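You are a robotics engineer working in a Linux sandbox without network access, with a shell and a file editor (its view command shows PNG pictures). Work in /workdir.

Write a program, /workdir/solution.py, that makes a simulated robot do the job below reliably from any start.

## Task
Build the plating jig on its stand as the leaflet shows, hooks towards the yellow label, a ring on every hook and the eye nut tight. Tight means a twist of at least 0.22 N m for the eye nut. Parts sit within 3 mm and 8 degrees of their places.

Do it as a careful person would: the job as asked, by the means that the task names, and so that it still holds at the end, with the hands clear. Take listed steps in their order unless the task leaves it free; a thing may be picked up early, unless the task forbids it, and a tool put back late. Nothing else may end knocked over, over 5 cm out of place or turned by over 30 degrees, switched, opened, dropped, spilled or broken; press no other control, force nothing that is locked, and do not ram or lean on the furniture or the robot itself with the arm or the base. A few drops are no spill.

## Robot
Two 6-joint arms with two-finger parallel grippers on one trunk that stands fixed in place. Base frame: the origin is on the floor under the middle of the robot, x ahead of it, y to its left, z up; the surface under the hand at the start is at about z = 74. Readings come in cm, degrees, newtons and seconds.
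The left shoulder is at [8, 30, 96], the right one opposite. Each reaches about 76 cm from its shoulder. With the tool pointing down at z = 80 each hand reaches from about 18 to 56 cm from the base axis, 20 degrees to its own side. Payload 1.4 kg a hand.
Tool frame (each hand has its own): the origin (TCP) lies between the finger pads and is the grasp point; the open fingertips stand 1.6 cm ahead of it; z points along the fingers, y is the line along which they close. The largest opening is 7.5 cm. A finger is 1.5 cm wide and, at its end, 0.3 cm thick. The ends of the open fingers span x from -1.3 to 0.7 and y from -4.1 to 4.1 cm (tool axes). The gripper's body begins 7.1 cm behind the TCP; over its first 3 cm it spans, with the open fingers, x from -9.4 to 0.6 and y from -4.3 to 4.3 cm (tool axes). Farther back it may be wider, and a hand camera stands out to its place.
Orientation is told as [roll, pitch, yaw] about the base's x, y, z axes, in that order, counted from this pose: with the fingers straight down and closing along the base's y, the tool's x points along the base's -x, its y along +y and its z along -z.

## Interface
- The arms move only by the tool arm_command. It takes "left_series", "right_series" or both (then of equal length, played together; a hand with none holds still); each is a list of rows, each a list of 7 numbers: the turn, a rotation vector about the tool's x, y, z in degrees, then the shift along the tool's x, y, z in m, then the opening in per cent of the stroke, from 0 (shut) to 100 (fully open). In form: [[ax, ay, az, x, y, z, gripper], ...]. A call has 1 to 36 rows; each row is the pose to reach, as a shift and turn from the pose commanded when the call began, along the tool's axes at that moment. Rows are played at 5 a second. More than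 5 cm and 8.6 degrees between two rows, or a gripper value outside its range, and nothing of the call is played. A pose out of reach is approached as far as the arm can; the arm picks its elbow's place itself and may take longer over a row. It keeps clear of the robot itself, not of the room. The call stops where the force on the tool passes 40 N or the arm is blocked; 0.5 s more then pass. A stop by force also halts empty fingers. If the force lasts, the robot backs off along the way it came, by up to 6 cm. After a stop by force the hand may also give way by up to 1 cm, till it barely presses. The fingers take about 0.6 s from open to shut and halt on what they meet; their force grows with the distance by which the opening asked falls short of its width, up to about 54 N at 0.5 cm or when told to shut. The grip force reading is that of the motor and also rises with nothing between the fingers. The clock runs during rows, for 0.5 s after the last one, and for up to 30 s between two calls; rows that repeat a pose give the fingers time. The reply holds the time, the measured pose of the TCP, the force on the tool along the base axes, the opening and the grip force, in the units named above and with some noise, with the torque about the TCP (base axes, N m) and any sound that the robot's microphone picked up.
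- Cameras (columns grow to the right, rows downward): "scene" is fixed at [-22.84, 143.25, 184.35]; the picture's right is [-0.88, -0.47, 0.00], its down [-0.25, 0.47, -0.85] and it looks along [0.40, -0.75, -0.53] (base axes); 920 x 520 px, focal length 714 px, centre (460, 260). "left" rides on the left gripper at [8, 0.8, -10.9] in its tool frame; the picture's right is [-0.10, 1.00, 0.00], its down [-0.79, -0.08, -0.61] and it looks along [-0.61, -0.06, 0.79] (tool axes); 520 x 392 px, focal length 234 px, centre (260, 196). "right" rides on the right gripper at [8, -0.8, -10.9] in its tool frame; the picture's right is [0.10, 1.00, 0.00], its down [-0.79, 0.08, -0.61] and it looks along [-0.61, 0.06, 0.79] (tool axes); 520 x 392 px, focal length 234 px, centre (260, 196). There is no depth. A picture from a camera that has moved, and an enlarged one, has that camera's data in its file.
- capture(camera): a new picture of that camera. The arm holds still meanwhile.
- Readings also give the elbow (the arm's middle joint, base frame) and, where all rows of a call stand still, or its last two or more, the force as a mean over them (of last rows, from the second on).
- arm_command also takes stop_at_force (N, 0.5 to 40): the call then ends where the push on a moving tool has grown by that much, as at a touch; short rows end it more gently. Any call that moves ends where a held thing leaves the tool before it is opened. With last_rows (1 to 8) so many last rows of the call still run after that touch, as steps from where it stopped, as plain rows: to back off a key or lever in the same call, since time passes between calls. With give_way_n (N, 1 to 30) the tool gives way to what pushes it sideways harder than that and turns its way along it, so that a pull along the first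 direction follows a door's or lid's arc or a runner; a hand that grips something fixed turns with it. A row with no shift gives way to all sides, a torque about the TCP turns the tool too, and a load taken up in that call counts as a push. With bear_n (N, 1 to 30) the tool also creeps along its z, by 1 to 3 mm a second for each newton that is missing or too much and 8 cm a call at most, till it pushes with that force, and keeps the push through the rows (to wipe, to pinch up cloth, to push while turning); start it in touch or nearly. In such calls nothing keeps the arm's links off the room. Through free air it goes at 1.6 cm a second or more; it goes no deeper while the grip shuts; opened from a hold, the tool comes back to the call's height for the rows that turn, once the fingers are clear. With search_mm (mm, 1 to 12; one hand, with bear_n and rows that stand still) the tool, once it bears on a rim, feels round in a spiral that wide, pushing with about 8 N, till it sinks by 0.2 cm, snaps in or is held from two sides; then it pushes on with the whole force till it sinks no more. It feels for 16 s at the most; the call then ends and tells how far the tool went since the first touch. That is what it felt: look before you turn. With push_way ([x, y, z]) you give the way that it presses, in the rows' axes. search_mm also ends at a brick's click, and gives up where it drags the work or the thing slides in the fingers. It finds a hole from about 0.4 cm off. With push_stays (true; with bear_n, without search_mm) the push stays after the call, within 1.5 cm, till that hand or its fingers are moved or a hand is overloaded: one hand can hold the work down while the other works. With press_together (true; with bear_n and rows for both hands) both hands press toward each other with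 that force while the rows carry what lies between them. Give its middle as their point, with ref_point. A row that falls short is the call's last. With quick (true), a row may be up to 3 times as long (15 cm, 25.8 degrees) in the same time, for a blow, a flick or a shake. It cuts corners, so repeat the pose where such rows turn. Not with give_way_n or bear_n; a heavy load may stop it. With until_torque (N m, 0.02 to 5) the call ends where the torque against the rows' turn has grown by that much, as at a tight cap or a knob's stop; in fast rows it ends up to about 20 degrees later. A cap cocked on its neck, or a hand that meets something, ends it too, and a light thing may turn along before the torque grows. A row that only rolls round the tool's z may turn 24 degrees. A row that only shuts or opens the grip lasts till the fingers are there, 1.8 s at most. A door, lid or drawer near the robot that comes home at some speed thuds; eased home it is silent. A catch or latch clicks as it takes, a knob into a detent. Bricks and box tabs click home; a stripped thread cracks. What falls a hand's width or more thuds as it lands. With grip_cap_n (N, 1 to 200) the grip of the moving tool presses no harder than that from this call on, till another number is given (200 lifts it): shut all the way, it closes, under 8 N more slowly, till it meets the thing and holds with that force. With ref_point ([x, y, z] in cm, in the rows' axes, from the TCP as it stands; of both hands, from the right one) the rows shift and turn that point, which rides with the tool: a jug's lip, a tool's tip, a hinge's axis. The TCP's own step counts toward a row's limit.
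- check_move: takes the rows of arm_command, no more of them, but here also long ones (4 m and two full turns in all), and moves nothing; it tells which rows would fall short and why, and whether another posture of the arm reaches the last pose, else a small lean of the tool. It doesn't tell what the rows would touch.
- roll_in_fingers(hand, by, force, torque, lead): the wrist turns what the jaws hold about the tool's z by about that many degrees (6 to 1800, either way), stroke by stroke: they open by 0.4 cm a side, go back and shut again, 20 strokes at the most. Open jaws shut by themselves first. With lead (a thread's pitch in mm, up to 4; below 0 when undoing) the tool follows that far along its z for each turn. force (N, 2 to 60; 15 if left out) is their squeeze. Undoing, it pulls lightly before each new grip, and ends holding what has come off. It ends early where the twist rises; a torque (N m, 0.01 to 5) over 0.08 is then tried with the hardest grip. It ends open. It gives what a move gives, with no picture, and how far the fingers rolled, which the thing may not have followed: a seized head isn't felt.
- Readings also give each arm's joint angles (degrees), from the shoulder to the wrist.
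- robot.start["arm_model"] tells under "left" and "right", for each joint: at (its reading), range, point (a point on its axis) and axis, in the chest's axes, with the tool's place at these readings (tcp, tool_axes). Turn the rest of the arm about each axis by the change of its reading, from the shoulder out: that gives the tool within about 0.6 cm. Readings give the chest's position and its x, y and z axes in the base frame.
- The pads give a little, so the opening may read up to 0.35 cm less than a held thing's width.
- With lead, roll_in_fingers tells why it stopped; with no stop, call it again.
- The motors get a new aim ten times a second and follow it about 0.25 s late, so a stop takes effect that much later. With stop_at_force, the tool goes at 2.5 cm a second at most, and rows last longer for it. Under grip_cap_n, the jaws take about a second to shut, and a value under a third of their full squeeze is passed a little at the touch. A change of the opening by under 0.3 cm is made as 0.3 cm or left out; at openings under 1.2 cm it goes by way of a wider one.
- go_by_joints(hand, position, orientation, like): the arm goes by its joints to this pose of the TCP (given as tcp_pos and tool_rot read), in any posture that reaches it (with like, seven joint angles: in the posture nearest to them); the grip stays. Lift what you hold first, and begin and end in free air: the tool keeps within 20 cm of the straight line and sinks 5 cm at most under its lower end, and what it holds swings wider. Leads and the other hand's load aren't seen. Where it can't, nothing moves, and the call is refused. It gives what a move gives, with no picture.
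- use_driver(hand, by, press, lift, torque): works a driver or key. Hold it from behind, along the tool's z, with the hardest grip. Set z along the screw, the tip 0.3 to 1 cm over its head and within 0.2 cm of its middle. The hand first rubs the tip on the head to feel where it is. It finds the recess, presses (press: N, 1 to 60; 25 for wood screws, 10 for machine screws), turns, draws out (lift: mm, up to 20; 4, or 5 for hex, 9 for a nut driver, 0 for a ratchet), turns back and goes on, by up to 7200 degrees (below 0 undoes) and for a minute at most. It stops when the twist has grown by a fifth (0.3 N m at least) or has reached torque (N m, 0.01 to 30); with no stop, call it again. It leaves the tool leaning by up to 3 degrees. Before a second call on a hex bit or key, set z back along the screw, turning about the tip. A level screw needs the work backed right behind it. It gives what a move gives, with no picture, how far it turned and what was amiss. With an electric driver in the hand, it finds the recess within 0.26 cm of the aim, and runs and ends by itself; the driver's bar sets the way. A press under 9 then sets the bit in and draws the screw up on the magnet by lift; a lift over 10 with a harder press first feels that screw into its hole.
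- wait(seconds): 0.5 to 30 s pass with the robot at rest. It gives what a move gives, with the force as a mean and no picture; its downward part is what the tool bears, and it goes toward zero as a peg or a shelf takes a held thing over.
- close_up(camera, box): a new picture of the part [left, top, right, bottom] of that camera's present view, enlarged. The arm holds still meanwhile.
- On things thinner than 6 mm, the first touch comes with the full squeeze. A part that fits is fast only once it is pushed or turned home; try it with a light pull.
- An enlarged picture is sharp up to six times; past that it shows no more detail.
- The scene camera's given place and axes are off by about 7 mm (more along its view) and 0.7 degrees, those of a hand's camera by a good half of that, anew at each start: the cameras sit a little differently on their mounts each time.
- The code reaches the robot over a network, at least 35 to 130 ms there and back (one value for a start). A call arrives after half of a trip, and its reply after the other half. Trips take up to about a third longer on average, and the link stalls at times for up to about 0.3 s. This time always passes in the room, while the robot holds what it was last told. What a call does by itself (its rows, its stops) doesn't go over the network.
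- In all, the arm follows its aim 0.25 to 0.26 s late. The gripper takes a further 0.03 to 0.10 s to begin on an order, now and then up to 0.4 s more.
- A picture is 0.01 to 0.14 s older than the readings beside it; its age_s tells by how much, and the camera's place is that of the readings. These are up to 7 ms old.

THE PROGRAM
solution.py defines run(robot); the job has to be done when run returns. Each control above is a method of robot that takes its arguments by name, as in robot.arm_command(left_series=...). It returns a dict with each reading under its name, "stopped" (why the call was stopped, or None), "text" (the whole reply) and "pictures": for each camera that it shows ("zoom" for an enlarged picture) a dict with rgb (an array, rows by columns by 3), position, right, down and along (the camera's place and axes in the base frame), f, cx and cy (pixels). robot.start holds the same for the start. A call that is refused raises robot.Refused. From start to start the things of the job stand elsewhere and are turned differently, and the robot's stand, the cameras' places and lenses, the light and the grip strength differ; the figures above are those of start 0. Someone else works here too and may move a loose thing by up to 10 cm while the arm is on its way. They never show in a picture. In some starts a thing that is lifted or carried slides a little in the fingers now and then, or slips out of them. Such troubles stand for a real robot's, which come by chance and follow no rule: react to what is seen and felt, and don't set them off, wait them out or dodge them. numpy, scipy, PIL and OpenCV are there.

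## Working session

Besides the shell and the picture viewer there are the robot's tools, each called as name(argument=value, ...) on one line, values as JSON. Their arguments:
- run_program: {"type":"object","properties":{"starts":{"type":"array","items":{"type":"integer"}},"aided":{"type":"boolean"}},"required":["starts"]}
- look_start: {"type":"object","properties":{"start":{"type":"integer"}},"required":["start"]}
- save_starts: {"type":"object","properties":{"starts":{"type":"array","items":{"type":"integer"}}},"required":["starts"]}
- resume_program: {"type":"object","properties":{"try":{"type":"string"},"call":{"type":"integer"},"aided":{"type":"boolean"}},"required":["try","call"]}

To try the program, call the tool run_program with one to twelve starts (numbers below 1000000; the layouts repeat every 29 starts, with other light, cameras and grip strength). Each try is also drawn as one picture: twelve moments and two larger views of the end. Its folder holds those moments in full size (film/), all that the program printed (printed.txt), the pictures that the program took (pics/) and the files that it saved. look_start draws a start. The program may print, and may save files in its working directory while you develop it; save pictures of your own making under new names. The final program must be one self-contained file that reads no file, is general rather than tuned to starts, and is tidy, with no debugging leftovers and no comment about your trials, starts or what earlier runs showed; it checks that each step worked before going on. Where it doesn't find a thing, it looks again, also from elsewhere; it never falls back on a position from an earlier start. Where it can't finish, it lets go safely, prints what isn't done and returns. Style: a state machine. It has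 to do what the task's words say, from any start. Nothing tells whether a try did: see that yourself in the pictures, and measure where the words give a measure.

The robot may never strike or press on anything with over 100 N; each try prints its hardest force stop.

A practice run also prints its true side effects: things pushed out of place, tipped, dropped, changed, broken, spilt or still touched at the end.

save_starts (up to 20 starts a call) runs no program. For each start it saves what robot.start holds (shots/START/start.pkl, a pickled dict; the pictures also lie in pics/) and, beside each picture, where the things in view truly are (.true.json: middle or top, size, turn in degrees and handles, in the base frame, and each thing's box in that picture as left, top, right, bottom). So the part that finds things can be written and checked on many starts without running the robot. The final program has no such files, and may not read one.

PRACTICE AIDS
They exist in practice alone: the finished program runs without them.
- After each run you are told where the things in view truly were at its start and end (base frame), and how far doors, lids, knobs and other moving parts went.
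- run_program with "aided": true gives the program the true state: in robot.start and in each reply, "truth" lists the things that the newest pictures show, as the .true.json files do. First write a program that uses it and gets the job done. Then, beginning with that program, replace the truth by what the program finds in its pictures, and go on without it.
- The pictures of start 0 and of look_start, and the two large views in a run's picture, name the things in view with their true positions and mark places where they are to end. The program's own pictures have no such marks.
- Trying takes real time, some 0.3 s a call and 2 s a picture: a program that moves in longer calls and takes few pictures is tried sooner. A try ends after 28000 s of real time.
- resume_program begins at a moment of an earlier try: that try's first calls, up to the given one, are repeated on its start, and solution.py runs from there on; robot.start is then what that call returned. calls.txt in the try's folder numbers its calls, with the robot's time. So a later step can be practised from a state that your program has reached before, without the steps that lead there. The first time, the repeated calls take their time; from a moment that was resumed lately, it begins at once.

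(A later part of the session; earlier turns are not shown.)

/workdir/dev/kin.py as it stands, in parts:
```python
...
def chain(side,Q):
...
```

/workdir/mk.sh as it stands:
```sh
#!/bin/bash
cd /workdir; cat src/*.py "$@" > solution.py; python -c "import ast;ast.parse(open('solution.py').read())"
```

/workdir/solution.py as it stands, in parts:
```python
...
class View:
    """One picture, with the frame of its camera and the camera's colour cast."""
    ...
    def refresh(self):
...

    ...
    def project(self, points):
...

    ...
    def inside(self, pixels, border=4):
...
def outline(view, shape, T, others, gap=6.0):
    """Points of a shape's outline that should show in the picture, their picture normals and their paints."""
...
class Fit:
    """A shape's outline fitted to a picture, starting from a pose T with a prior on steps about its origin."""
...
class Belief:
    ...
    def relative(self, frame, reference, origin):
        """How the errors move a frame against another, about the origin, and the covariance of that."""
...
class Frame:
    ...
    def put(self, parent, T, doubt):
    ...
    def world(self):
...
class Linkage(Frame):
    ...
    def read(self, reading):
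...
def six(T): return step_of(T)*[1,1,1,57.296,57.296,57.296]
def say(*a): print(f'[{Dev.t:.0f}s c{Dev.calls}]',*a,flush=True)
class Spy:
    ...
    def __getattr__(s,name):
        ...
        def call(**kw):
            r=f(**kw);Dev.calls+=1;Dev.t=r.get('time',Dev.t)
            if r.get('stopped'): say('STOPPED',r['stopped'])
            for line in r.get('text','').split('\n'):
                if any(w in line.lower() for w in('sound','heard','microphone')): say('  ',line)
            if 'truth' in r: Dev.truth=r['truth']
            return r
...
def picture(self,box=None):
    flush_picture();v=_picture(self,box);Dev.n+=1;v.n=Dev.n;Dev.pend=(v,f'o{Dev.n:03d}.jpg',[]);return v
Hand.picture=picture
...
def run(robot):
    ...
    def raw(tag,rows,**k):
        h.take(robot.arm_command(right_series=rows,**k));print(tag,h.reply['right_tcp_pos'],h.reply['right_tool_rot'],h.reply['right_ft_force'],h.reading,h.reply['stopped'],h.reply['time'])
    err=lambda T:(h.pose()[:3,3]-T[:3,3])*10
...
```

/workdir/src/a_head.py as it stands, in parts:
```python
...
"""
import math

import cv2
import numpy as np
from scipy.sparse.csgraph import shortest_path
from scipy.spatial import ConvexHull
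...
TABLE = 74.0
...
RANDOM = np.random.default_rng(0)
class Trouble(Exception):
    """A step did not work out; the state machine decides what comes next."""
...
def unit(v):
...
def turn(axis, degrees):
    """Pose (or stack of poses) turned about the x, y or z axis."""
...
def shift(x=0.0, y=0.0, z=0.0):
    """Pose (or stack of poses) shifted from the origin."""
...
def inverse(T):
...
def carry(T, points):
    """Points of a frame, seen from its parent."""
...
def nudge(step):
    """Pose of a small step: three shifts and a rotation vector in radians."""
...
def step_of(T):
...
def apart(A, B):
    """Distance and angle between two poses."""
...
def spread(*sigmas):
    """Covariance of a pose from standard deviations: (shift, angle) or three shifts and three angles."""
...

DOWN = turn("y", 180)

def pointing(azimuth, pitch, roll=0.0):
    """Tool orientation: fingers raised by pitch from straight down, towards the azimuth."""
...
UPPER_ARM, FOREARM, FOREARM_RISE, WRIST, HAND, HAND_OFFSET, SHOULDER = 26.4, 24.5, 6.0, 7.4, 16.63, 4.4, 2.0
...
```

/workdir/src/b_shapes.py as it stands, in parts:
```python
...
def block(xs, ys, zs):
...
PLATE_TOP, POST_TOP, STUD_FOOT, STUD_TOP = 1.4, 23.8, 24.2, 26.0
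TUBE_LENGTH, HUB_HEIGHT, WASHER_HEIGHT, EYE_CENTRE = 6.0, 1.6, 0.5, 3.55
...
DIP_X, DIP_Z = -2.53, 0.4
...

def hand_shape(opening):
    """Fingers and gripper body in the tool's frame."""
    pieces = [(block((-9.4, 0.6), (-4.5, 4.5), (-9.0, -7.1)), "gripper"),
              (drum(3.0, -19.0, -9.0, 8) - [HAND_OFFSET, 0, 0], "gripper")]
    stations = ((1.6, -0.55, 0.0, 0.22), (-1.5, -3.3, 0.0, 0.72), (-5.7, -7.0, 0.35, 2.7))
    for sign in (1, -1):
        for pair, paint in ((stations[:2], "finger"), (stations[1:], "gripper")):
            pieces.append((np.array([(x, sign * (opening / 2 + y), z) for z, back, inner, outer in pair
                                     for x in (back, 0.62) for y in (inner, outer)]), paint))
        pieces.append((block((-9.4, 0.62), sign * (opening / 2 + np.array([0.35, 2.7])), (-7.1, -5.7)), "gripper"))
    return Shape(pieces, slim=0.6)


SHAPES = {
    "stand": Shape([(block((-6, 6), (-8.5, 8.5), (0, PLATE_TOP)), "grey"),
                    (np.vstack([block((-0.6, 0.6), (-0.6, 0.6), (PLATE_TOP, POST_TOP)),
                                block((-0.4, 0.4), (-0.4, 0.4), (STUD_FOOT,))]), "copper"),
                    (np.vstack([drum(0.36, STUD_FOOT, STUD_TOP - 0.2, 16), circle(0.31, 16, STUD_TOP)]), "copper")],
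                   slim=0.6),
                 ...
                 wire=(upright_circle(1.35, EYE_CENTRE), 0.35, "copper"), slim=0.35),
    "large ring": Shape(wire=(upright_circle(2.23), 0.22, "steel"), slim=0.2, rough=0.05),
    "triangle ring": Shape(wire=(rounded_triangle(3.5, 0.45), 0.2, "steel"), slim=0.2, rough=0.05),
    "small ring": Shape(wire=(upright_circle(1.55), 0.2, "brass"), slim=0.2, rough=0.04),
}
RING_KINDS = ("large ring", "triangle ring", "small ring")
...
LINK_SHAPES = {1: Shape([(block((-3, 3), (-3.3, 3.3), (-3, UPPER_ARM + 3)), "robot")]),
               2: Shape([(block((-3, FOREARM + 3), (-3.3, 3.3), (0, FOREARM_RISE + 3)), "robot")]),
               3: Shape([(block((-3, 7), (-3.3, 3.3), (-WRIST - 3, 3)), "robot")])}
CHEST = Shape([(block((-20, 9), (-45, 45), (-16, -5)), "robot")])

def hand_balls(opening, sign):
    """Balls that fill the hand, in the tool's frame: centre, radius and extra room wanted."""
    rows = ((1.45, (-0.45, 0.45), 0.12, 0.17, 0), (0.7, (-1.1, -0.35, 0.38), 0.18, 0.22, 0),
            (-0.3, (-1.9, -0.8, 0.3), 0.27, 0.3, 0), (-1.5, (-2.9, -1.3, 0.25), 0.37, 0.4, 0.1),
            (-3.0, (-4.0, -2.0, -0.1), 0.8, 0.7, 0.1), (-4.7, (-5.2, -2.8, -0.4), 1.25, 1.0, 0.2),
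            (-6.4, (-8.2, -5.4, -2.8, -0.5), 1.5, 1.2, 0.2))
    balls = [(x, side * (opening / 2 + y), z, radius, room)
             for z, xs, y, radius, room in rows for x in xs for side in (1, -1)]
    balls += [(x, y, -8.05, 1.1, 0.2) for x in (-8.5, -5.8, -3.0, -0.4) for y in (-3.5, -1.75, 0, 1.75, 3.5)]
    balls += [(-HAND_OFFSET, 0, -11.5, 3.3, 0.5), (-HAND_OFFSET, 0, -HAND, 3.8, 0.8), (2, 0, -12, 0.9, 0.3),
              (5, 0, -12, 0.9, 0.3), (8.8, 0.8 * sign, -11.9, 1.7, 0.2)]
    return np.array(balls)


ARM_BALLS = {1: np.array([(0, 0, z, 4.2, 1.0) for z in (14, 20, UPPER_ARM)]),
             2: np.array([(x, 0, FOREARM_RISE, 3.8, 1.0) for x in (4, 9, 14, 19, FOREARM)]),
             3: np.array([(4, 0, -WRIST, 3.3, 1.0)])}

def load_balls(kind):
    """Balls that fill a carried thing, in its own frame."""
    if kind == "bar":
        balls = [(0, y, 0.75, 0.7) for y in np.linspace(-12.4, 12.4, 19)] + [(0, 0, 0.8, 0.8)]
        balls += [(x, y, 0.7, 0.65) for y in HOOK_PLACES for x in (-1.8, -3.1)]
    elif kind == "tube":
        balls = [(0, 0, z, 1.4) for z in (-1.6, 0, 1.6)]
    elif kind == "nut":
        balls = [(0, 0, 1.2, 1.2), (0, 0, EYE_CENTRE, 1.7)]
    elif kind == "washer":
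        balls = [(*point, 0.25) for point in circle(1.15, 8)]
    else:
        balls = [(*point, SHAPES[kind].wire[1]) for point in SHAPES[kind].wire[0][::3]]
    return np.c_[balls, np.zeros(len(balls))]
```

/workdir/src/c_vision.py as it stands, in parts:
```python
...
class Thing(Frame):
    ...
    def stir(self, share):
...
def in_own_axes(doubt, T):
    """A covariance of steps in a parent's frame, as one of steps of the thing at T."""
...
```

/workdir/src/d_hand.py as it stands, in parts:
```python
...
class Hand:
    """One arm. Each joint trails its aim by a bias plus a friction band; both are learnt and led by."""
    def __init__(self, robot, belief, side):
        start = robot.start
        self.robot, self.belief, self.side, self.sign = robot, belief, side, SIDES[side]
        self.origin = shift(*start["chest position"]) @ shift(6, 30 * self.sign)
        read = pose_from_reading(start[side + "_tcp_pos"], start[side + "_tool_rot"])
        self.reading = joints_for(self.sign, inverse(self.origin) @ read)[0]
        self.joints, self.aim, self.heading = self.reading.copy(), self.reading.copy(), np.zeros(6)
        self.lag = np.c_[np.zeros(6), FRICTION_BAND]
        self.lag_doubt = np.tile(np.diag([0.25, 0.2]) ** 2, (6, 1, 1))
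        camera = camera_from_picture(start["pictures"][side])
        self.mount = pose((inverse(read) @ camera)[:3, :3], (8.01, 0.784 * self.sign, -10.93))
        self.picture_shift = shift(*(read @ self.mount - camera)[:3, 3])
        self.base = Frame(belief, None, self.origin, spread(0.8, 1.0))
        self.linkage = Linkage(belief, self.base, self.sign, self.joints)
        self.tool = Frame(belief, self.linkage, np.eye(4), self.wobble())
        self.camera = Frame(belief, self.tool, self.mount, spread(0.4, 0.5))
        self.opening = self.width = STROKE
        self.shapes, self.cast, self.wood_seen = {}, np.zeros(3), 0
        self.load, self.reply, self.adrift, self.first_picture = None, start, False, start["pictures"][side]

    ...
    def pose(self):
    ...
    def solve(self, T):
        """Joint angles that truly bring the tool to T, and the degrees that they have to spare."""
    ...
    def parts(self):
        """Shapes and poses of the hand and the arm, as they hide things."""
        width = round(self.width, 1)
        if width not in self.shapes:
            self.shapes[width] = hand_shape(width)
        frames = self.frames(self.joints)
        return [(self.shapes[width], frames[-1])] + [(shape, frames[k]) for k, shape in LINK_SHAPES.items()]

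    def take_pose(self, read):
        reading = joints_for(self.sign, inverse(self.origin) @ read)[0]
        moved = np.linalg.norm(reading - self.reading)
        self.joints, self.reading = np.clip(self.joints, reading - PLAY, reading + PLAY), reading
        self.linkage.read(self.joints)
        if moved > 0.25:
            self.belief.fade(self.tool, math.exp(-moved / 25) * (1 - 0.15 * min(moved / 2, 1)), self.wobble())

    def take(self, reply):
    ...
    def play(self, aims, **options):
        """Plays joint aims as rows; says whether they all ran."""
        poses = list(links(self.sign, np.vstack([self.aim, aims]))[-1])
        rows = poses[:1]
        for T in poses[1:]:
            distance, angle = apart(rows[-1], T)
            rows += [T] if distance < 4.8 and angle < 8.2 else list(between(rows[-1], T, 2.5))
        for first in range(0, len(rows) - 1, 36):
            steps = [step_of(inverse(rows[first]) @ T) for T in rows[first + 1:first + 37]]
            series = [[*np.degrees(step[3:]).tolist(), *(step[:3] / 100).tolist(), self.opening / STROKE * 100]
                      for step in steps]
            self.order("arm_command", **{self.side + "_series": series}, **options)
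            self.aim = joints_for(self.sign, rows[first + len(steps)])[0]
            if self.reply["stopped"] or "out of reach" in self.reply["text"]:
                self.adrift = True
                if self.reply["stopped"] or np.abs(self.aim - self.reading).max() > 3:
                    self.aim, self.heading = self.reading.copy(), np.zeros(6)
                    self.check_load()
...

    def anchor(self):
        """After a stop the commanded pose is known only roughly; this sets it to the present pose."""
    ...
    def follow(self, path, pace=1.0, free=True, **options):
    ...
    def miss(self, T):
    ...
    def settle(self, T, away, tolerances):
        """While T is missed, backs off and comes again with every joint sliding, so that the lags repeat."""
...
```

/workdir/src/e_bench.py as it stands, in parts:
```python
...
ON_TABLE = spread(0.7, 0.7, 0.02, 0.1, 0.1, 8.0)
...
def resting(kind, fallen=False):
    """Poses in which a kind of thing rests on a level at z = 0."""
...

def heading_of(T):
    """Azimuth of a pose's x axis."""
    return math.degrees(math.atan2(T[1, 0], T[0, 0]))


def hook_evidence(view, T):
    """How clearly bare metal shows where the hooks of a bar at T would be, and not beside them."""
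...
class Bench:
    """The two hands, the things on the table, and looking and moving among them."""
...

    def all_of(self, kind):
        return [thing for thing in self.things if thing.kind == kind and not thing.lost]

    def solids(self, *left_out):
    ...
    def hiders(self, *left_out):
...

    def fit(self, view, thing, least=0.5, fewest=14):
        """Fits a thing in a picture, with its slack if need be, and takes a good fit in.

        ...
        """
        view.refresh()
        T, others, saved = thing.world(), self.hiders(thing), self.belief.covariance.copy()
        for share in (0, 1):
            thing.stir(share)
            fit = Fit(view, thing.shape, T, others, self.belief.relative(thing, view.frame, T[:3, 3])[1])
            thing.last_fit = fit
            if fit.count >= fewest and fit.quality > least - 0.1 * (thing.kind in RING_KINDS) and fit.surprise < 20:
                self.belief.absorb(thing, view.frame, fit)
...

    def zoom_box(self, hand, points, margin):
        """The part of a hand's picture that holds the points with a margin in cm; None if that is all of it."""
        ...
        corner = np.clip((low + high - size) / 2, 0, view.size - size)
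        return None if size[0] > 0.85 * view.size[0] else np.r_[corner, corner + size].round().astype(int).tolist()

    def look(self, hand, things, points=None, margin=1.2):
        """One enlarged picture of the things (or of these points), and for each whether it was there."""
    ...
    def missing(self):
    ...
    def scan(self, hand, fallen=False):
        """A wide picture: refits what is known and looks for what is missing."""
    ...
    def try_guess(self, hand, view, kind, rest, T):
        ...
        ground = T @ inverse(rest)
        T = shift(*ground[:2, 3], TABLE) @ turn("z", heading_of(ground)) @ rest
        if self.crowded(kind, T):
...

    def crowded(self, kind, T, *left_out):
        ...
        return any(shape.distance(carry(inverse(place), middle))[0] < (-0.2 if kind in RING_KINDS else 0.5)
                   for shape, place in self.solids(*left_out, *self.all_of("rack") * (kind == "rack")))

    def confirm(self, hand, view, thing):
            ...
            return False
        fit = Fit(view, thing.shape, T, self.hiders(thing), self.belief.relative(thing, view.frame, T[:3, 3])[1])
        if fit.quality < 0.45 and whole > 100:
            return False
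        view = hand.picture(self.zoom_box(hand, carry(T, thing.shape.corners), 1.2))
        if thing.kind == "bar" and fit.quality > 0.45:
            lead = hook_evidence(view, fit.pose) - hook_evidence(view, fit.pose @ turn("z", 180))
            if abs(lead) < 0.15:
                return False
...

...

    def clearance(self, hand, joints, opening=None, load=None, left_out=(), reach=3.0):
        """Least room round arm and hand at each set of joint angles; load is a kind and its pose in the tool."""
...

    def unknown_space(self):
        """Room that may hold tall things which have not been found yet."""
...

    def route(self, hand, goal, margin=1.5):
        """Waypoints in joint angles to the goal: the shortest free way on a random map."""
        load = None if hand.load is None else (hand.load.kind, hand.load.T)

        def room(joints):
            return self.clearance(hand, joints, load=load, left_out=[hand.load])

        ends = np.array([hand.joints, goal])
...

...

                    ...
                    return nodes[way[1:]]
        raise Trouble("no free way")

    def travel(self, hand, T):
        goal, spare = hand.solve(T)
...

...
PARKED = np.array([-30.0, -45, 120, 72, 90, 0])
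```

```bash
cd /workdir && python - <<'E'
s=open('src/e_bench.py').read()
s=s.replace(""", *self.all_of("rack") * (kind == "rack")))""","))")
s=s.replace("""        fit = Fit(view, thing.shape, T, self.hiders(thing), self.belief.relative(thing, view.frame, T[:3, 3])[1])
        if fit.quality < 0.45 and whole > 100:
            return False
        view = hand.picture(self.zoom_box(hand, carry(T, thing.shape.corners), 1.2))
        if thing.kind == "bar" and fit.quality > 0.45:
            lead = hook_evidence(view, fit.pose) - hook_evidence(view, fit.pose @ turn("z", 180))
""","""        if whole > 100 and self.trial(view, thing).quality < 0.45:
            return False
        view = hand.picture(self.zoom_box(hand, carry(T, thing.shape.corners), 1.2))
        if thing.kind == "bar":
            seen = self.trial(view, thing).pose
            lead = hook_evidence(view, seen) - hook_evidence(view, seen @ turn("z", 180))
""")
s=s.replace("""    def fit(self, view, thing, least""","""    def trial(self, view, thing):
        view.refresh()
        T = thing.world()
        return Fit(view, thing.shape, T, self.hiders(thing), self.belief.relative(thing, view.frame, T[:3, 3])[1])

    def fit(self, view, thing, least""")
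s=s.replace("""        view.refresh()
        T, others, saved = thing.world(), self.hiders(thing), self.belief.covariance.copy()
        for share in (0, 1):
            thing.stir(share)
            fit = Fit(view, thing.shape, T, others, self.belief.relative(thing, view.frame, T[:3, 3])[1])
            thing.last_fit = fit
""","""        saved = self.belief.covariance.copy()
        for share in (0, 1):
            thing.stir(share)
            thing.last_fit = fit = self.trial(view, thing)
""")
s=s.replace("""    def all_of(self, kind):""","""    def other(self, hand):
        return self.hands[hand is self.hands[0]]

    def all_of(self, kind):""")
i=s.index("    def clearance(");j=s.index("    def unknown_space(")
s=s[:i]+'''    def clearance(self, hand, joints, opening=None, left_out=(), loaded=False, alone=False):
        """Least room, up to 3 cm, round arm and hand (and load, if asked) at each set of joint angles."""
        frames = hand.frames(np.atleast_2d(joints))
        balls = hand_balls(hand.sign)
        if loaded and hand.load is not None:
            carried = load_balls(hand.load.kind)
            balls = np.vstack([balls, np.c_[carry(hand.load.T, carried[:, :3]), carried[:, 3:]]])
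        opening = np.reshape(max(hand.width, hand.opening) if opening is None else opening, (-1, 1, 1))
        centres = carry(frames[-1], balls[:, :3]) + opening / 2 * balls[:, 5:] * frames[-1][:, None, :3, 1]
        centres = np.concatenate([centres] + [carry(frames[k], part[:, :3]) for k, part in ARM_BALLS.items()], 1)
        sizes = np.vstack([balls[:, 3:5]] + [part[:, 3:5] for part in ARM_BALLS.values()]).sum(1)
        radii = np.broadcast_to(sizes, centres.shape[:2])
        room = np.minimum(centres[..., 2] - TABLE - radii + TIP_ALLOWANCE * (sizes < 0.25), 3.0)
        low, high = centres.min((0, 1)) - 9, centres.max((0, 1)) + 9
        for shape, T in self.solids(hand.load, *left_out) + [(CHEST, self.chest)] + self.unknown_space():
            corners = carry(T, shape.corners)
            if np.all(corners.max(0) > low) and np.all(corners.min(0) < high):
                local = carry(inverse(T), centres)
                near = (np.abs(local - shape.middle) - shape.corners[-1] + shape.middle).max(-1) < radii + room
                if near.any():
                    room[near] = np.minimum(room[near], shape.distance(local[near]) - radii[near])
        if not alone:
            theirs = self.other(hand).bulk()
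            gaps = (cdist(centres.reshape(-1, 3), theirs[:, :3]) - theirs[:, 3]).min(1)
            room = np.minimum(room, gaps.reshape(room.shape) - radii)
        return room.min(1)

'''+s[j:]
s=s.replace("""        load = None if hand.load is None else (hand.load.kind, hand.load.T)

        def room(joints):
            return self.clearance(hand, joints, load=load, left_out=[hand.load])
""","""        def room(joints):
            return self.clearance(hand, joints, loaded=True)
""")
s=s.replace("""        raise Trouble("no free way")
""","""        return None
""")
i=s.index("    def travel(");j=s.index("FOG = ")
s=s[:i]+'''    def make_room(self, hand, poses):
        """Parks the other hand if it is in the way at any of these tool poses."""
        joints = hand.solve(np.asarray(poses))[0]
        if np.any(self.clearance(hand, joints, loaded=True) < self.clearance(hand, joints, loaded=True, alone=True)):
            self.park(self.other(hand))

    def travel(self, hand, T, insist=True):
        """Takes a hand to T through free air; if it insists, the other hand gives way."""
        hand.anchor()
        goal, spare = hand.solve(T)
        if spare < 0:
            raise Trouble("a pose is out of reach")
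        path = self.route(hand, goal)
        if path is None and insist:
            self.park(self.other(hand))
            path = self.route(hand, goal)
        if path is None:
            raise Trouble("there is no free way")
        if not hand.follow(path, 1.0 if hand.load is None else 0.8):
            raise Trouble(f"the arm was stopped: {hand.reply['stopped']}")

    def park(self, hand):
        if np.abs(PARKED - hand.joints).max() > 5:
            self.travel(hand, hand.frames(PARKED)[-1], insist=False)

    def go_and_see(self, hand, points, distances, elevations, azimuths=None, left_out=(), alone=False):
        """Takes a camera to the nearest free place from which the points show; says whether there is one."""
        count, target = 400, points.mean(0)
        if azimuths is None:
            azimuths = azimuth_of(target - hand.origin[:3, 3]) + np.array([-50, 50])
        limits = np.array([azimuths, elevations, distances], float)
        azimuth, elevation, distance = RANDOM.uniform(*limits.T, (count, 3)).T
        eyes = target - (turn("z", azimuth) @ turn("y", elevation))[:, :3, 0] * distance[:, None]
        poses = shift(*eyes.T) @ pointing(azimuth, 68 - elevation) @ shift(*-hand.camera.T[:3, 3])
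        blockers = self.solids(*left_out) + ([] if alone else self.other(hand).parts())

        def shows(eye, shapes):
            depths = [shape.depths(carry(inverse(T), eye), (points - eye) @ T[:3, :3]).min(1) for shape, T in shapes]
            return np.mean(np.min(depths + [np.ones(len(points))], 0) > 0.97) > 0.7

        view = View(hand.first_picture, hand.camera, hand.cast)
        sight = target - view.eye
        now = azimuth_of(sight), -math.degrees(math.asin(unit(sight)[2])), np.linalg.norm(sight)
        if (np.all(np.abs(now - limits.mean(1)) < np.ptp(limits, axis=1) / 2 + 3) and view.local(target)[2] > 0
                and view.inside(view.project(points), 30).all() and shows(view.eye, blockers + hand.parts())):
            return True
        joints, spare = hand.solve(poses)
        usable = np.flatnonzero(spare > 5)
        usable = usable[np.argsort(np.abs(joints[usable] - hand.joints).max(1))][:100]
        for k in usable[self.clearance(hand, joints[usable], alone=alone) > 2.5] if len(usable) else []:
            if shows(eyes[k], blockers):
                if alone:
                    self.make_room(hand, [poses[k]])
                self.travel(hand, poses[k], insist=alone)
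                return True
        return False


TIP_ALLOWANCE = 0.5
'''+s[j:]
s=s.replace('''def heading_of(T):
    """Azimuth of a pose's x axis."""
    return math.degrees(math.atan2(T[1, 0], T[0, 0]))


''','')
s=s.replace("heading_of(ground)","azimuth_of(ground[:, 0])")
open('src/e_bench.py','w').write(s)

s=open('src/a_head.py').read()
s=s.replace('''DOWN = turn("y", 180)''','''def azimuth_of(v):
    return math.degrees(math.atan2(v[1], v[0]))


DOWN = turn("y", 180)''')
s=s.replace("import math\n","import itertools\nimport math\nfrom collections import namedtuple\nfrom functools import lru_cache\n")
open('src/a_head.py','w').write(s)

s=open('src/b_shapes.py').read()
s=s.replace('''def hand_balls(opening, sign):
    """Balls that fill the hand, in the tool's frame: centre, radius and extra room wanted."""''','''@lru_cache(maxsize=None)
def hand_balls(sign):
    """Balls that fill the shut hand, in the tool's frame: centre, radius, extra room wanted, and way of opening."""''')
s=s.replace("""    balls = [(x, side * (opening / 2 + y), z, radius, room)
             for z, xs, y, radius, room in rows for x in xs for side in (1, -1)]
    balls += [(x, y, -8.05, 1.1, 0.2) for x in (-8.5, -5.8, -3.0, -0.4) for y in (-3.5, -1.75, 0, 1.75, 3.5)]
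    balls += [(-HAND_OFFSET, 0, -11.5, 3.3, 0.5), (-HAND_OFFSET, 0, -HAND, 3.8, 0.8), (2, 0, -12, 0.9, 0.3),
              (5, 0, -12, 0.9, 0.3), (8.8, 0.8 * sign, -11.9, 1.7, 0.2)]""","""    balls = [(x, side * y, z, radius, room, side) for z, xs, y, radius, room in rows for x in xs for side in (1, -1)]
    balls += [(x, y, -8.05, 1.1, 0.2, 0) for x in (-8.5, -5.8, -3.0, -0.4) for y in (-3.5, -1.75, 0, 1.75, 3.5)]
    balls += [(-HAND_OFFSET, 0, -11.5, 3.3, 0.5, 0), (-HAND_OFFSET, 0, -HAND, 3.8, 0.8, 0), (2, 0, -12, 0.9, 0.3, 0),
              (5, 0, -12, 0.9, 0.3, 0), (8.8, 0.8 * sign, -11.9, 1.7, 0.2, 0)]""")
s=s.replace("def load_balls(kind):","@lru_cache(maxsize=None)\ndef load_balls(kind):")
s=s.replace("np.c_[balls, np.zeros(len(balls))]","np.c_[balls, np.zeros((len(balls), 2))]")
s=s.replace("def hand_shape(opening):","@lru_cache(maxsize=None)\ndef hand_shape(opening):")
open('src/b_shapes.py','w').write(s)

s=open('src/d_hand.py').read()
s=s.replace("""        width = round(self.width, 1)
        if width not in self.shapes:
            self.shapes[width] = hand_shape(width)
        frames = self.frames(self.joints)
        return [(self.shapes[width], frames[-1])] + [(shape, frames[k]) for k, shape in LINK_SHAPES.items()]
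""","""        frames = self.frames(self.joints)
        return [(hand_shape(round(self.width, 1)), frames[-1])] + [(s, frames[k]) for k, s in LINK_SHAPES.items()]

    def bulk(self):
        \"\"\"Generous balls round the arm, for the other one to keep out of: centres and radii.\"\"\"
        frames = self.frames(self.joints)
        groups = [(frames[-1], np.array([(0, 0, -1, 5.0), (-4.4, 0, -7, 8.0), (-4.4, 0, -16, 4.5), (8, 0, -12, 3.0)])),
                  (frames[1], np.array([(0, 0, 0, 6.0), (0, 0, 7, 5.0)]))]
        groups += [(frames[k], balls) for k, balls in ARM_BALLS.items()]
        return np.vstack([np.c_[carry(T, balls[:, :3]), balls[:, 3] + 2.0] for T, balls in groups])
""")
s=s.replace("self.shapes, self.cast, self.wood_seen = {}, np.zeros(3), 0","self.cast, self.wood_seen = np.zeros(3), 0")
open('src/d_hand.py','w').write(s)
E
cat > src/f_plan.py <<'E'


# ---------------------------------------------------------------- grasps, places and plans

STAND_OFF, GAPE, LET_GO, LIFT = 4.0, 2.0, 1.0, 3.0
STROKE_TURN = 90.0
Hold = namedtuple("Hold", "pose width cost lifts")
Plan = namedtuple("Plan", "hand thing grasp hold berth")


def hold(point, azimuth, pitch, spot, width, cost=0.0, lifts=True):
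    """A grasp, in the thing's frame, that brings a spot (x, z) of the tool to the point."""
    return Hold(shift(*point) @ pointing(azimuth, pitch) @ shift(-spot[0], 0, -spot[1]), width, cost, lifts)


def low_tip(pitch):
    """The spot of the fingertip that comes nearest to the table."""
    return 0.6 * min(pitch / 30, 1), 1.6


def bar_holds():
    """By the hub from the hooks' side, to build with; by the hub otherwise, to turn; by an arm or hook, to drag."""
    holds = [hold((-0.55 * side, 0, 0.25 + 1.17 * math.sin(math.radians(pitch))), 90 - 90 * side, pitch,
                  (-0.55, 1.6), 2.8, 0.2) for side in (1, -1) for pitch in (30, 44, 47, 50, 53)]
    for azimuth in (90, -90):
        holds += [hold((0, 0, 0.3), azimuth, pitch, low_tip(pitch), 2.8) for pitch in (0, 15, 30, 45)]
        holds += [hold((0, y, 0.3), azimuth, pitch, low_tip(pitch), 1.04, 0.5, False)
                  for y in (-9.5, -6.5, 6.5, 9.5) for pitch in (15, 30, 45)]
    return holds + [hold((-2.6, y, 0.05), 0, pitch, low_tip(pitch), 0.56, 1.0, False)
                    for y in HOOK_PLACES for pitch in (35, 50)]


def ring_holds(kind):
    """Pinches of the wire: skewed about it, leaning along it, and more or less deep between the fingers."""
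    line, thickness, _ = SHAPES[kind].wire
    places = (-0.7, 0, 0.7) if kind == "triangle ring" else (0,)
    upright = itertools.product(places, range(-45, 46, 15), range(-60, 61, 20), (0.75, 1.0))
    lying = itertools.product((0,), (-90, -75, -60, 60, 75, 90), (-45, -25, 0, 25, 45), (1.35,))
    holds = []
    for along, twist, lean, depth in itertools.chain(upright, lying):
        T = (turn("x", 180) @ shift(0, along, -line[:, 2].min()) @ turn("y", twist) @ pointing(90, lean)
             @ shift(0.1, 0, -depth))
        if hand_shape(2 * thickness + 0.35).distance(carry(inverse(T), line)).min() > thickness - 0.02:
            cost = (twist / 60) ** 2 + (lean / 110) ** 2 + 1.2 * (depth - 0.75)
            holds.append(Hold(T, 2 * thickness, cost, True))
    return holds


HOLDS = {
    "tube": [hold((0, 0, z), 0, pitch, (0, 0.9), 2.8) for pitch in (0, 25, 45, 52, 58, 64) for z in (1.0, 1.5)],
    "bar": bar_holds(),
    "washer": [hold((0, 0, -WASHER_HEIGHT / 2), 0, pitch, low_tip(pitch), 2.8, pitch / 100)
               for pitch in (0, 20, 35, 42, 50, 55)],
    "nut": [hold((0, 0, EYE_CENTRE), azimuth, pitch, (0, 0.2), width, cost)
            for azimuth, width, cost in ((90, 0.7, 0), (0, 3.4, 1.5)) for pitch in (0, 25, 40, 48, 55, 62, 70)],
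    **{kind: ring_holds(kind) for kind in RING_KINDS},
}


def symmetries(kind):
    """Turns after which a thing looks the same."""
    if kind in RING_KINDS:
        spins, flip = turn("x", np.arange(0, 360, 120 if kind == "triangle ring" else 15)), turn("z", 180)
    elif kind in ("tube", "washer"):
        spins, flip = turn("z", np.arange(0, 360, 12)), turn("x", 180)
    else:
        return turn("z", [0, 180] if kind == "nut" else [0])
    return np.concatenate([spins, spins @ flip])


class Berth:
    """A place for a thing on an anchor (None: the table), the poses that will do there, and the way in.

    The way is a list of moves of the goal in the anchor's frame, from the stand-off to where the hand lets go.
    """

    def __init__(self, kind, anchor, rest, way, slack, goals=None, costs=0.0):
        self.kind, self.anchor, self.rest, self.way, self.slack = kind, anchor, rest, np.array(way), slack
        self.goals, self.costs = rest @ symmetries(kind) if goals is None else goals, costs
        self.thing = None

    def base(self):
        return np.eye(4) if self.anchor is None else self.anchor.world()


def post_berths(stand):
    """The places on the post, from the bottom up; entry is the rise at which a part clears the stud."""
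    berths, level = [], PLATE_TOP
    for kind in ("tube", "bar") * 3 + ("washer", "nut"):
        bottom, top = SHAPES[kind].corners[[0, -1], 2]
        rest, entry = shift(z=level - bottom), STUD_TOP - level
        way = shift(z=np.r_[entry + 1.8, np.linspace(entry, 0, int(entry / 5) + 2)])
        slack = spread(0.05, 0.05, 0.1, 1.5, 1.5, 2.5)
        berth = Berth(kind, stand, rest, way, slack)
        if kind == "nut":
            berth.way = np.concatenate([way[:2], turn("z", [-STROKE_TURN / 2, -STROKE_TURN])])
            berth.goals, berth.slack = rest @ turn("z", np.arange(0, 360, 5)), spread(0.03, 0.03, 0.2, 0.7, 0.7, 15)
        berth.entry = entry
        berths.append(berth)
        level += top - bottom
    return berths


def hook_berths(bar, kind):
    """The places of a bar's four rings; a ring may come in swung a little about its hook."""
    line, thickness, _ = SHAPES[kind].wire
    drop = 2.04 if kind == "triangle ring" else math.sqrt((line[0, 1] - thickness) ** 2 - 0.28 ** 2)
    rise = {"large ring": 1.8, "triangle ring": 2.0, "small ring": 1.65}[kind]
    way = shift([-3.3, -1.3, 0, 0, 0], 0, [rise, rise, rise, rise / 2, 0.15])
    swings, alike = np.array([0, -8, 8, -16, 16]), symmetries(kind)
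    berths = []
    for place in HOOK_PLACES:
        hook = shift(DIP_X, place, DIP_Z)
        goals = (hook @ turn("y", swings) @ shift(z=-drop))[:, None] @ alike
        berths.append(Berth(kind, bar, hook @ shift(z=-drop), way, spread(0.25, 0.1, 0.08, 4, 5, 8),
                            goals.reshape(-1, 4, 4), np.repeat((swings / 20) ** 2, len(alike))))
    return berths


def table_berth(kind, rest, way=shift(z=[LIFT, 0.05])):
    return Berth(kind, None, rest, way, in_own_axes(ON_TABLE, pose(rest[:3, :3], (0, 0, 0))))


class Planner:
    """Rates grasps by the joints' spare travel and the room round the hand; below zero means impossible."""

    def __init__(self, bench):
        self.bench = bench

    def rate(self, hand, stages, costs, left_out=()):
        """Score of each candidate; a stage holds their tool poses and openings at one moment."""
        alive, spare, joints = np.flatnonzero(np.isfinite(costs)), np.full(len(costs), 25.0), []
        for tools, _ in stages:
            joints.append(np.zeros((len(costs), 6)))
            joints[-1][alive], left = hand.solve(tools[alive])
            spare[alive] = np.minimum(spare[alive], left)
            alive = alive[spare[alive] > 3]
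        ease = 10 + 1.5 * np.sqrt(np.maximum(spare, 0) / 25) - costs
        alive = alive[np.argsort(-ease[alive] + RANDOM.uniform(0, 1, len(alive)))][:700]
        room = np.full(len(costs), 1.5)
        for (_, openings), angles in zip(stages, joints):
            if len(alive):
                found = self.bench.clearance(hand, angles[alive], openings[alive], left_out, alone=True)
                room[alive] = np.minimum(room[alive], found)
                alive = alive[room[alive] > 0.2]
        score = np.full(len(costs), -np.inf)
        score[alive] = ease[alive] + 1.2 * np.log(room[alive])
        return score

    def picks(self, hand, thing, T, holds, wanted=True):
        """For each hold, the score of the best way to take the thing at T, and that grasp."""
        grasps = symmetries(thing.kind) @ np.array([hold.pose for hold in holds])[:, None]
        tools = (T @ grasps).reshape(-1, 4, 4)
        widths = np.repeat([hold.width for hold in holds], grasps.shape[1])
        costs = np.repeat(np.where(wanted, [hold.cost for hold in holds], np.inf), grasps.shape[1])
        lifts = np.repeat([LIFT * hold.lifts for hold in holds], grasps.shape[1])
        stages = [(tools, widths + GAPE), (tools @ shift(z=-STAND_OFF / 2), widths + GAPE),
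                  (tools @ shift(z=-STAND_OFF), widths + GAPE), (shift(z=lifts) @ tools, widths)]
        score = self.rate(hand, stages, costs, [thing]).reshape(len(holds), -1)
        return score.max(1), grasps[np.arange(len(holds)), score.argmax(1)]

    def places(self, hand, berth, holds, wanted=True, left_out=()):
        """For each hold, the score of the best way into the berth, and that goal."""
        goals = (berth.goals @ np.array([hold.pose for hold in holds])[:, None]).reshape(-1, 4, 4)
        widths = np.repeat([hold.width for hold in holds], len(berth.goals))
        costs = np.where(wanted, np.zeros(len(holds)), np.inf)[:, None] + berth.costs + np.zeros(len(berth.goals))
        way = berth.base() @ berth.way
        last = way[-1] @ goals
        stages = [(last, widths + LET_GO)] + [(move @ goals, widths) for move in way[:-1]]
        stages.append((last @ shift(z=-STAND_OFF), widths + LET_GO))
        score = self.rate(hand, stages, costs.ravel(), left_out).reshape(len(holds), -1)
        return score.max(1), berth.goals[score.argmax(1)]

    def direct(self, things, berths):
        """A plan that takes one of the things to one of the berths and leaves good plans for the other berths."""
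        holds = HOLDS[berths[0].kind]
        scores, plans = np.full((len(berths), max(len(things), len(berths))), -100.0), {}
        for hand in self.bench.hands:
            picks = [self.picks(hand, thing, thing.world(), holds, [hold.lifts for hold in holds]) for thing in things]
            wanted = np.any([np.isfinite(score) for score, _ in picks], 0)
            for row, berth in enumerate(berths if wanted.any() else []):
                placing = self.places(hand, berth, holds, wanted, things if len(things) == 1 else ())[0]
                for column, (picking, grasps) in enumerate(picks):
                    best = np.argmax(picking + placing)
                    if picking[best] + placing[best] > scores[row, column]:
                        scores[row, column] = picking[best] + placing[best]
                        plans[row, column] = Plan(hand, things[column], grasps[best], holds[best], berth)
        pairs = [pair for pair in zip(*linear_sum_assignment(-scores)) if pair in plans]
        return plans[max(pairs, key=scores.__getitem__)] if pairs else None

    def free_spots(self, thing, count):
        """Resting poses with room round them, on the part of the table where the parts were seen."""
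        rest, balls = resting(thing.kind)[0], load_balls(thing.kind)
        places = RANDOM.uniform([25, -35, -180], [65, 65, 180], (60 * count, 3))
        places = places[np.argsort(np.linalg.norm(places[:, :2] - thing.world()[:2, 3], axis=1)
                                   * RANDOM.uniform(0.3, 1, len(places)))]
        spots = shift(*places[:, :2].T, TABLE) @ turn("z", places[:, 2]) @ rest
        points = carry(spots, balls[:, :3])
        room = -(points[..., :2] @ self.bench.table_edges[:, :2].T + self.bench.table_edges[:, 2]).max(2) + 4
        for shape, T in self.bench.solids(thing):
            room = np.minimum(room, shape.distance(carry(inverse(T), points).reshape(-1, 3)).reshape(room.shape))
        return spots[(room - balls[:, 3]).min(1) > 3.0][:count]

    def relay(self, thing, berth):
        """A plan that sets the thing down where a hand can then take it to the berth."""
        holds, hands = HOLDS[thing.kind], self.bench.hands
        lifts = np.array([hold.lifts for hold in holds])
        picks = [self.picks(hand, thing, thing.world(), holds, lifts) for hand in hands]
        ends = [self.places(hand, berth, holds, lifts, [thing])[0] for hand in hands]
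        if not (np.isfinite(ends).any() and np.isfinite([score for score, _ in picks]).any()):
            return None
        found = []
        for spot in self.free_spots(thing, 150):
            onward = max((self.picks(hand, thing, spot, holds, np.isfinite(end))[0] + end).max()
                         for hand, end in zip(hands, ends))
            for hand, (picking, grasps) in zip(hands, picks) if onward > 0 else []:
                stop = table_berth(thing.kind, spot)
                total = picking + self.places(hand, stop, holds, np.isfinite(picking), [thing])[0]
                if total.max() > 0:
                    found.append((onward + total.max(), Plan(hand, thing, grasps[total.argmax()],
                                                             holds[total.argmax()], stop)))
            if len(found) >= 6:
                break
        return max(found, key=lambda entry: entry[0])[1] if found else None

    def drag(self, thing):
        """A plan that pulls a far thing along the table towards the robot."""
        holds, T, balls = HOLDS[thing.kind], thing.world(), load_balls(thing.kind)
        for length, aside, hand in itertools.product((12, 7, 4), (0, 25, -25), self.bench.hands):
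            picking, grasps = self.picks(hand, thing, T, holds)
            pull = length * turn("z", azimuth_of(hand.origin[:3, 3] - T[:3, 3]) + aside)[:3, 0]
            stop = table_berth(thing.kind, shift(*pull) @ T, shift(*np.outer(-pull, [0.6, 0.3, 0])))
            swept = carry(stop.way @ stop.rest, balls[:, :3]).reshape(-1, 3)
            if min(shape.distance(carry(inverse(place), swept)).min() for shape, place in self.bench.solids(thing)) > 2:
                total = picking + self.places(hand, stop, holds, np.isfinite(picking), [thing])[0]
                if total.max() > 0:
                    return Plan(hand, thing, grasps[total.argmax()], holds[total.argmax()]._replace(lifts=False), stop)
        return None
E
sed -i 's/^from scipy.sparse.csgraph/from scipy.optimize import linear_sum_assignment\nfrom scipy.sparse.csgraph/' src/a_head.py
cat > src/g_job.py <<'E'


# ---------------------------------------------------------------- the job

LOOKOUTS = ((58, 12), (40, -15), (36, 15), (56, -18), (36, 48), (62, 48), (68, 28), (66, -5), (30, 0), (48, 30))
IN_GRIP = spread(0.12, 0.03, 0.12, 1.0, 2.0, 1.0)
RING_IN_GRIP = spread(0.15, 0.04, 0.15, 5.0, 4.0, 3.0)
SLIDING = spread(0.4, 0.05, 0.4, 5.0, 10.0, 4.0)
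THREAD_LEAD, TIGHT_TWIST = 0.175, 0.4


class Builder:
    """The state machine: each state does its step, checks it and returns the next state."""

    def __init__(self, robot):
        self.bench = Bench(robot)
        self.planner = Planner(self.bench)
        self.berths, self.given_up, self.plan, self.goal, self.escape = [], [], None, None, []
        self.troubles = self.searches = 0
        self.tight = False

    def run(self, state):
        while state is not None:
            try:
                state = state()
            except Trouble as trouble:
                print(f"{state.__name__}: {trouble}")
                self.troubles += 1
                state = self.recover if self.troubles < 12 else self.finish

    # ------------------------------------------------------------ finding

    def scan_spot(self, x, y, fallen):
        """Scans a part of the table with a hand that can see it."""
        points = block((x - 4, x + 4), (y - 4, y + 4), (TABLE + 1,))
        for hand in self.bench.hands[::1 if y > 0 else -1]:
            if self.bench.go_and_see(hand, points, (30, 42) if fallen else (38, 52), (40, 75) if x > 45 else (58, 80),
                                     left_out=() if self.bench.surveyed else self.bench.things, alone=True):
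                return self.bench.scan(hand, fallen)

    def survey(self):
        bench = self.bench
        for hand in bench.hands:
            if hand.pose()[2, 3] < TABLE + 20:
                hand.line(shift(-8, 0, 14) @ hand.pose(), 1.0)
                bench.park(hand)
        for count, (x, y) in enumerate(LOOKOUTS * 3):
            if count >= 4 and not bench.missing():
                break
            bench.park(bench.hands[y > 0])
            self.scan_spot(x + RANDOM.normal() * count / 8, y + RANDOM.normal() * count / 8, False)
        if not (bench.all_of("stand") and bench.all_of("leaflet")):
            return self.finish
        corners = np.vstack([carry(T, shape.corners) for shape, T in bench.solids()])
        bench.surveyed, bench.table_edges = True, ConvexHull(corners[:, :2]).equations
        self.berths = post_berths(bench.all_of("stand")[0])
        return self.choose

    def seek(self, thing):
        """Looks from other sides for a thing that did not show where it should be."""
        for elevations, aside in (((25, 50), 0), ((45, 75), 25), ((25, 60), -25)):
            points = carry(thing.world(), thing.shape.corners)
            for hand in self.bench.hands[::1 if points[0, 1] > 5 else -1]:
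                azimuths = azimuth_of(points[0] - hand.origin[:3, 3]) / 2 + aside + np.array([-25, 25])
                if hand.load is None and self.bench.go_and_see(hand, points, (24, 36), elevations, azimuths,
                                                               [thing, thing.parent], alone=True):
                    if self.bench.look(hand, [thing])[0]:
                        return True
                    break
        return False

    def search(self):
        """Looks over the table, first where it was last, for a part that has moved or fallen."""
        kind = self.next_berths()[0].kind
        self.searches += 1
        lost = [thing.world()[:2, 3] for thing in self.bench.things if thing.lost and thing.kind == kind]
        for x, y in lost[-1:] * 2 + list(LOOKOUTS):
            self.scan_spot(x + 3 * RANDOM.normal(), y + 3 * RANDOM.normal(), True)
            if self.loose(kind):
                break
        return self.choose

    # ------------------------------------------------------------ choosing

    def next_berths(self):
        """The empty berths of the leaflet's next step."""
        empty = [berth for berth in self.berths if berth.thing is None and berth not in self.given_up]
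        return [berth for berth in empty if berth is empty[0] or berth.kind == empty[0].kind in RING_KINDS]

    def loose(self, kind):
        placed = [berth.thing for berth in self.berths]
        return [thing for thing in self.bench.all_of(kind) if thing not in placed]

    def choose(self):
        berths = self.next_berths()
        if not berths:
            return self.finish
        things = sorted(self.loose(berths[0].kind), key=lambda thing: thing.world()[0, 3])
        if not things and self.searches < 2:
            return self.search
        ways = [lambda: self.planner.direct(things, berths)] * bool(things)
        ways += [lambda thing=thing: self.planner.relay(thing, berths[0]) for thing in things]
        ways += [lambda thing=thing: self.planner.drag(thing) for thing in things if thing.kind == "bar"]
        self.plan = next(filter(None, (way() for way in ways)), None)
        if self.plan is not None:
            return self.reach
        if berths[0].kind not in RING_KINDS:
            return self.finish
        self.given_up += berths
        return self.choose

    # ------------------------------------------------------------ picking

    def reach(self):
        hand, thing, grasp, hold, _ = self.plan
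        hand.opening = hold.width + GAPE
        self.bench.make_room(hand, thing.world() @ grasp @ shift(z=[-STAND_OFF, 0]))
        self.bench.travel(hand, thing.world() @ grasp @ shift(z=-STAND_OFF))
        planned = thing.world() @ grasp
        thing.stir(0.3)
        if not self.bench.look(hand, [thing])[0]:
            thing.lost = not self.seek(thing)
            self.troubles += 1
            return self.choose
        distance, angle = apart(planned, thing.world() @ grasp)
        return self.grasp if distance < 1.2 and angle < 10 else self.choose

    def grasp(self):
        hand, thing, grasp, hold, _ = self.plan
        T = thing.world() @ grasp
        hand.line(T @ shift(z=-1.5), 0.4)
        self.bench.look(hand, [thing])
        T = thing.world() @ grasp
        self.escape = [T @ shift(z=-STAND_OFF)]
        hand.line(T, 0.2, free=False)
        hand.settle(T, 1.2 * unit(unit(-T[:3, 2]) + [0, 0, 0.5]), np.array([0.2, 0.2, 0.2]))
        if np.linalg.norm(hand.miss(T)) > 0.6:
            raise Trouble(f"the fingers did not get round the {thing.kind}")
        error = step_of(inverse(hand.pose()) @ thing.world() @ grasp)
        width = hand.grip(0, 4)
        if not max(hold.width - 0.5, 0.05) < width < hold.width + 0.4:
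            raise Trouble(f"the {thing.kind} is not between the fingers")
        held = nudge(error * [1, 0, 1, 0, 1, 0]) @ inverse(grasp)
        thing.put(hand.tool, held, in_own_axes(RING_IN_GRIP if thing.kind in RING_KINDS else IN_GRIP, held),
                  in_own_axes(SLIDING, held))
        hand.load, self.escape = thing, []
        if not hold.lifts:
            return self.pull
        hand.line(shift(z=LIFT) @ hand.pose(), 0.3)
        self.bench.look(hand, [thing])
        return self.bring

    def pull(self):
        hand, berth = self.plan.hand, self.plan.berth
        self.goal = berth.rest
        hand.line(self.way_in()[-1], 0.25, free=False)
        return self.release

    # ------------------------------------------------------------ placing

    def way_in(self):
        """The tool's poses on the way into the berth, by the newest beliefs."""
        return self.plan.berth.base() @ self.plan.berth.way @ self.goal @ inverse(self.plan.thing.T)

    def bring(self):
        hand, thing, _, hold, berth = self.plan
        score, goals = self.planner.places(hand, berth, [hold._replace(pose=inverse(thing.T))])
        if score[0] < 0:
            return self.put_aside
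        self.goal = goals[0]
        self.bench.make_room(hand, self.way_in()[:1])
        self.bench.travel(hand, self.way_in()[0])
        if berth.anchor is None:
            return self.set_down
        return self.hang if thing.kind in RING_KINDS else self.thread

    def watch(self, points, things, azimuths, elevations):
        """Looks at the things with both cameras; says for each whether one of them saw it."""
        hand, other = self.plan.hand, self.bench.other(self.plan.hand)
        seen = [self.bench.look(hand, things, points)]
        if self.bench.go_and_see(other, points, (24, 36), elevations, azimuths, things):
            seen.append(self.bench.look(other, things, points))
        return np.any(np.array(seen, bool), 0)

    def watch_stud(self):
        hand, thing, _, _, berth = self.plan
        azimuths = np.sort(azimuth_of(hand.pose()[:, 2]) + hand.sign * np.array([50, 105]))
        points = carry(berth.base(), block((-0.7, 0.7), (-0.7, 0.7), (STUD_TOP - 2.5, STUD_TOP + 3)))
        return self.watch(points, [berth.anchor, thing], azimuths, (8, 35)).all()

    def thread(self):
        """Brings the part over the stud and lowers it until it is caught."""
        hand, thing, _, _, berth = self.plan
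        berth.anchor.stir(0.2)
        thing.stir(0.15)
        self.bench.look(hand, [berth.anchor, thing], carry(thing.world(), thing.shape.corners), 3.0)
        if not self.watch_stud():
            raise Trouble(f"the {thing.kind} does not show over the stud")
        tolerance = {"tube": 0.2, "bar": 0.1}.get(thing.kind, 0.06)
        for _ in range(3):
            T = shift(z=0.5) @ self.way_in()[1]
            hand.line(T, 0.15)
            hand.settle(T, (0, 0, 1.2), np.array([tolerance, tolerance, 0.4]))
            self.watch_stud()
            if np.linalg.norm(hand.miss(self.way_in()[1])[:2]) < 1.5 * tolerance:
                break
        self.escape = [self.way_in()[0]]
        if thing.kind == "nut":
            return self.screw
        self.lower(berth.entry - 0.8, 0.08)
        self.bench.make_room(hand, self.way_in())
        if berth.entry > 3:
            self.lower(berth.entry - 3, 0.12)
        for rise in berth.way[2:, 2, 3]:
            self.lower(rise, 0.3)
        return self.release

    def lower(self, rise, pace):
        hand, berth = self.plan.hand, self.plan.berth
        T = berth.base() @ shift(z=rise) @ self.goal @ inverse(self.plan.thing.T)
        if not hand.line(T, pace, free=False) or hand.miss(T)[2] > 0.55:
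            raise Trouble(f"the {berth.kind} does not go down the post")

    def hang(self):
        hand, ring, _, _, berth = self.plan
        bar = berth.anchor
        bar.stir(0.6)
        ring.stir(0.15)
        self.bench.look(hand, [bar.parent, bar], carry(bar.world(), bar.shape.corners))
        points = np.vstack([carry(T, ring.shape.corners) for T in (ring.world(), berth.base() @ berth.rest)])
        if not self.watch(points, [bar, ring], (-45, 45), (20, 50)).all():
            raise Trouble(f"the {ring.kind} does not show before its hook")
        way = self.way_in()
        self.bench.make_room(hand, way)
        hand.line(way[0] + 0.35 * (way[2] - way[0]), 0.2)
        self.escape = [way[2], way[0]]
        hand.line(way[2], 0.12, free=False)
        hand.settle(way[2], -0.8 * berth.base()[:3, 0], np.array([0.2, 0.3, 0.35]))
        if np.linalg.norm(hand.miss(way[2])) > 0.55:
            raise Trouble(f"the {ring.kind} does not go over its hook")
        hand.line(way[-1], 0.12, free=False)
        return self.release

    def set_down(self):
        self.plan.thing.stir(0.15)
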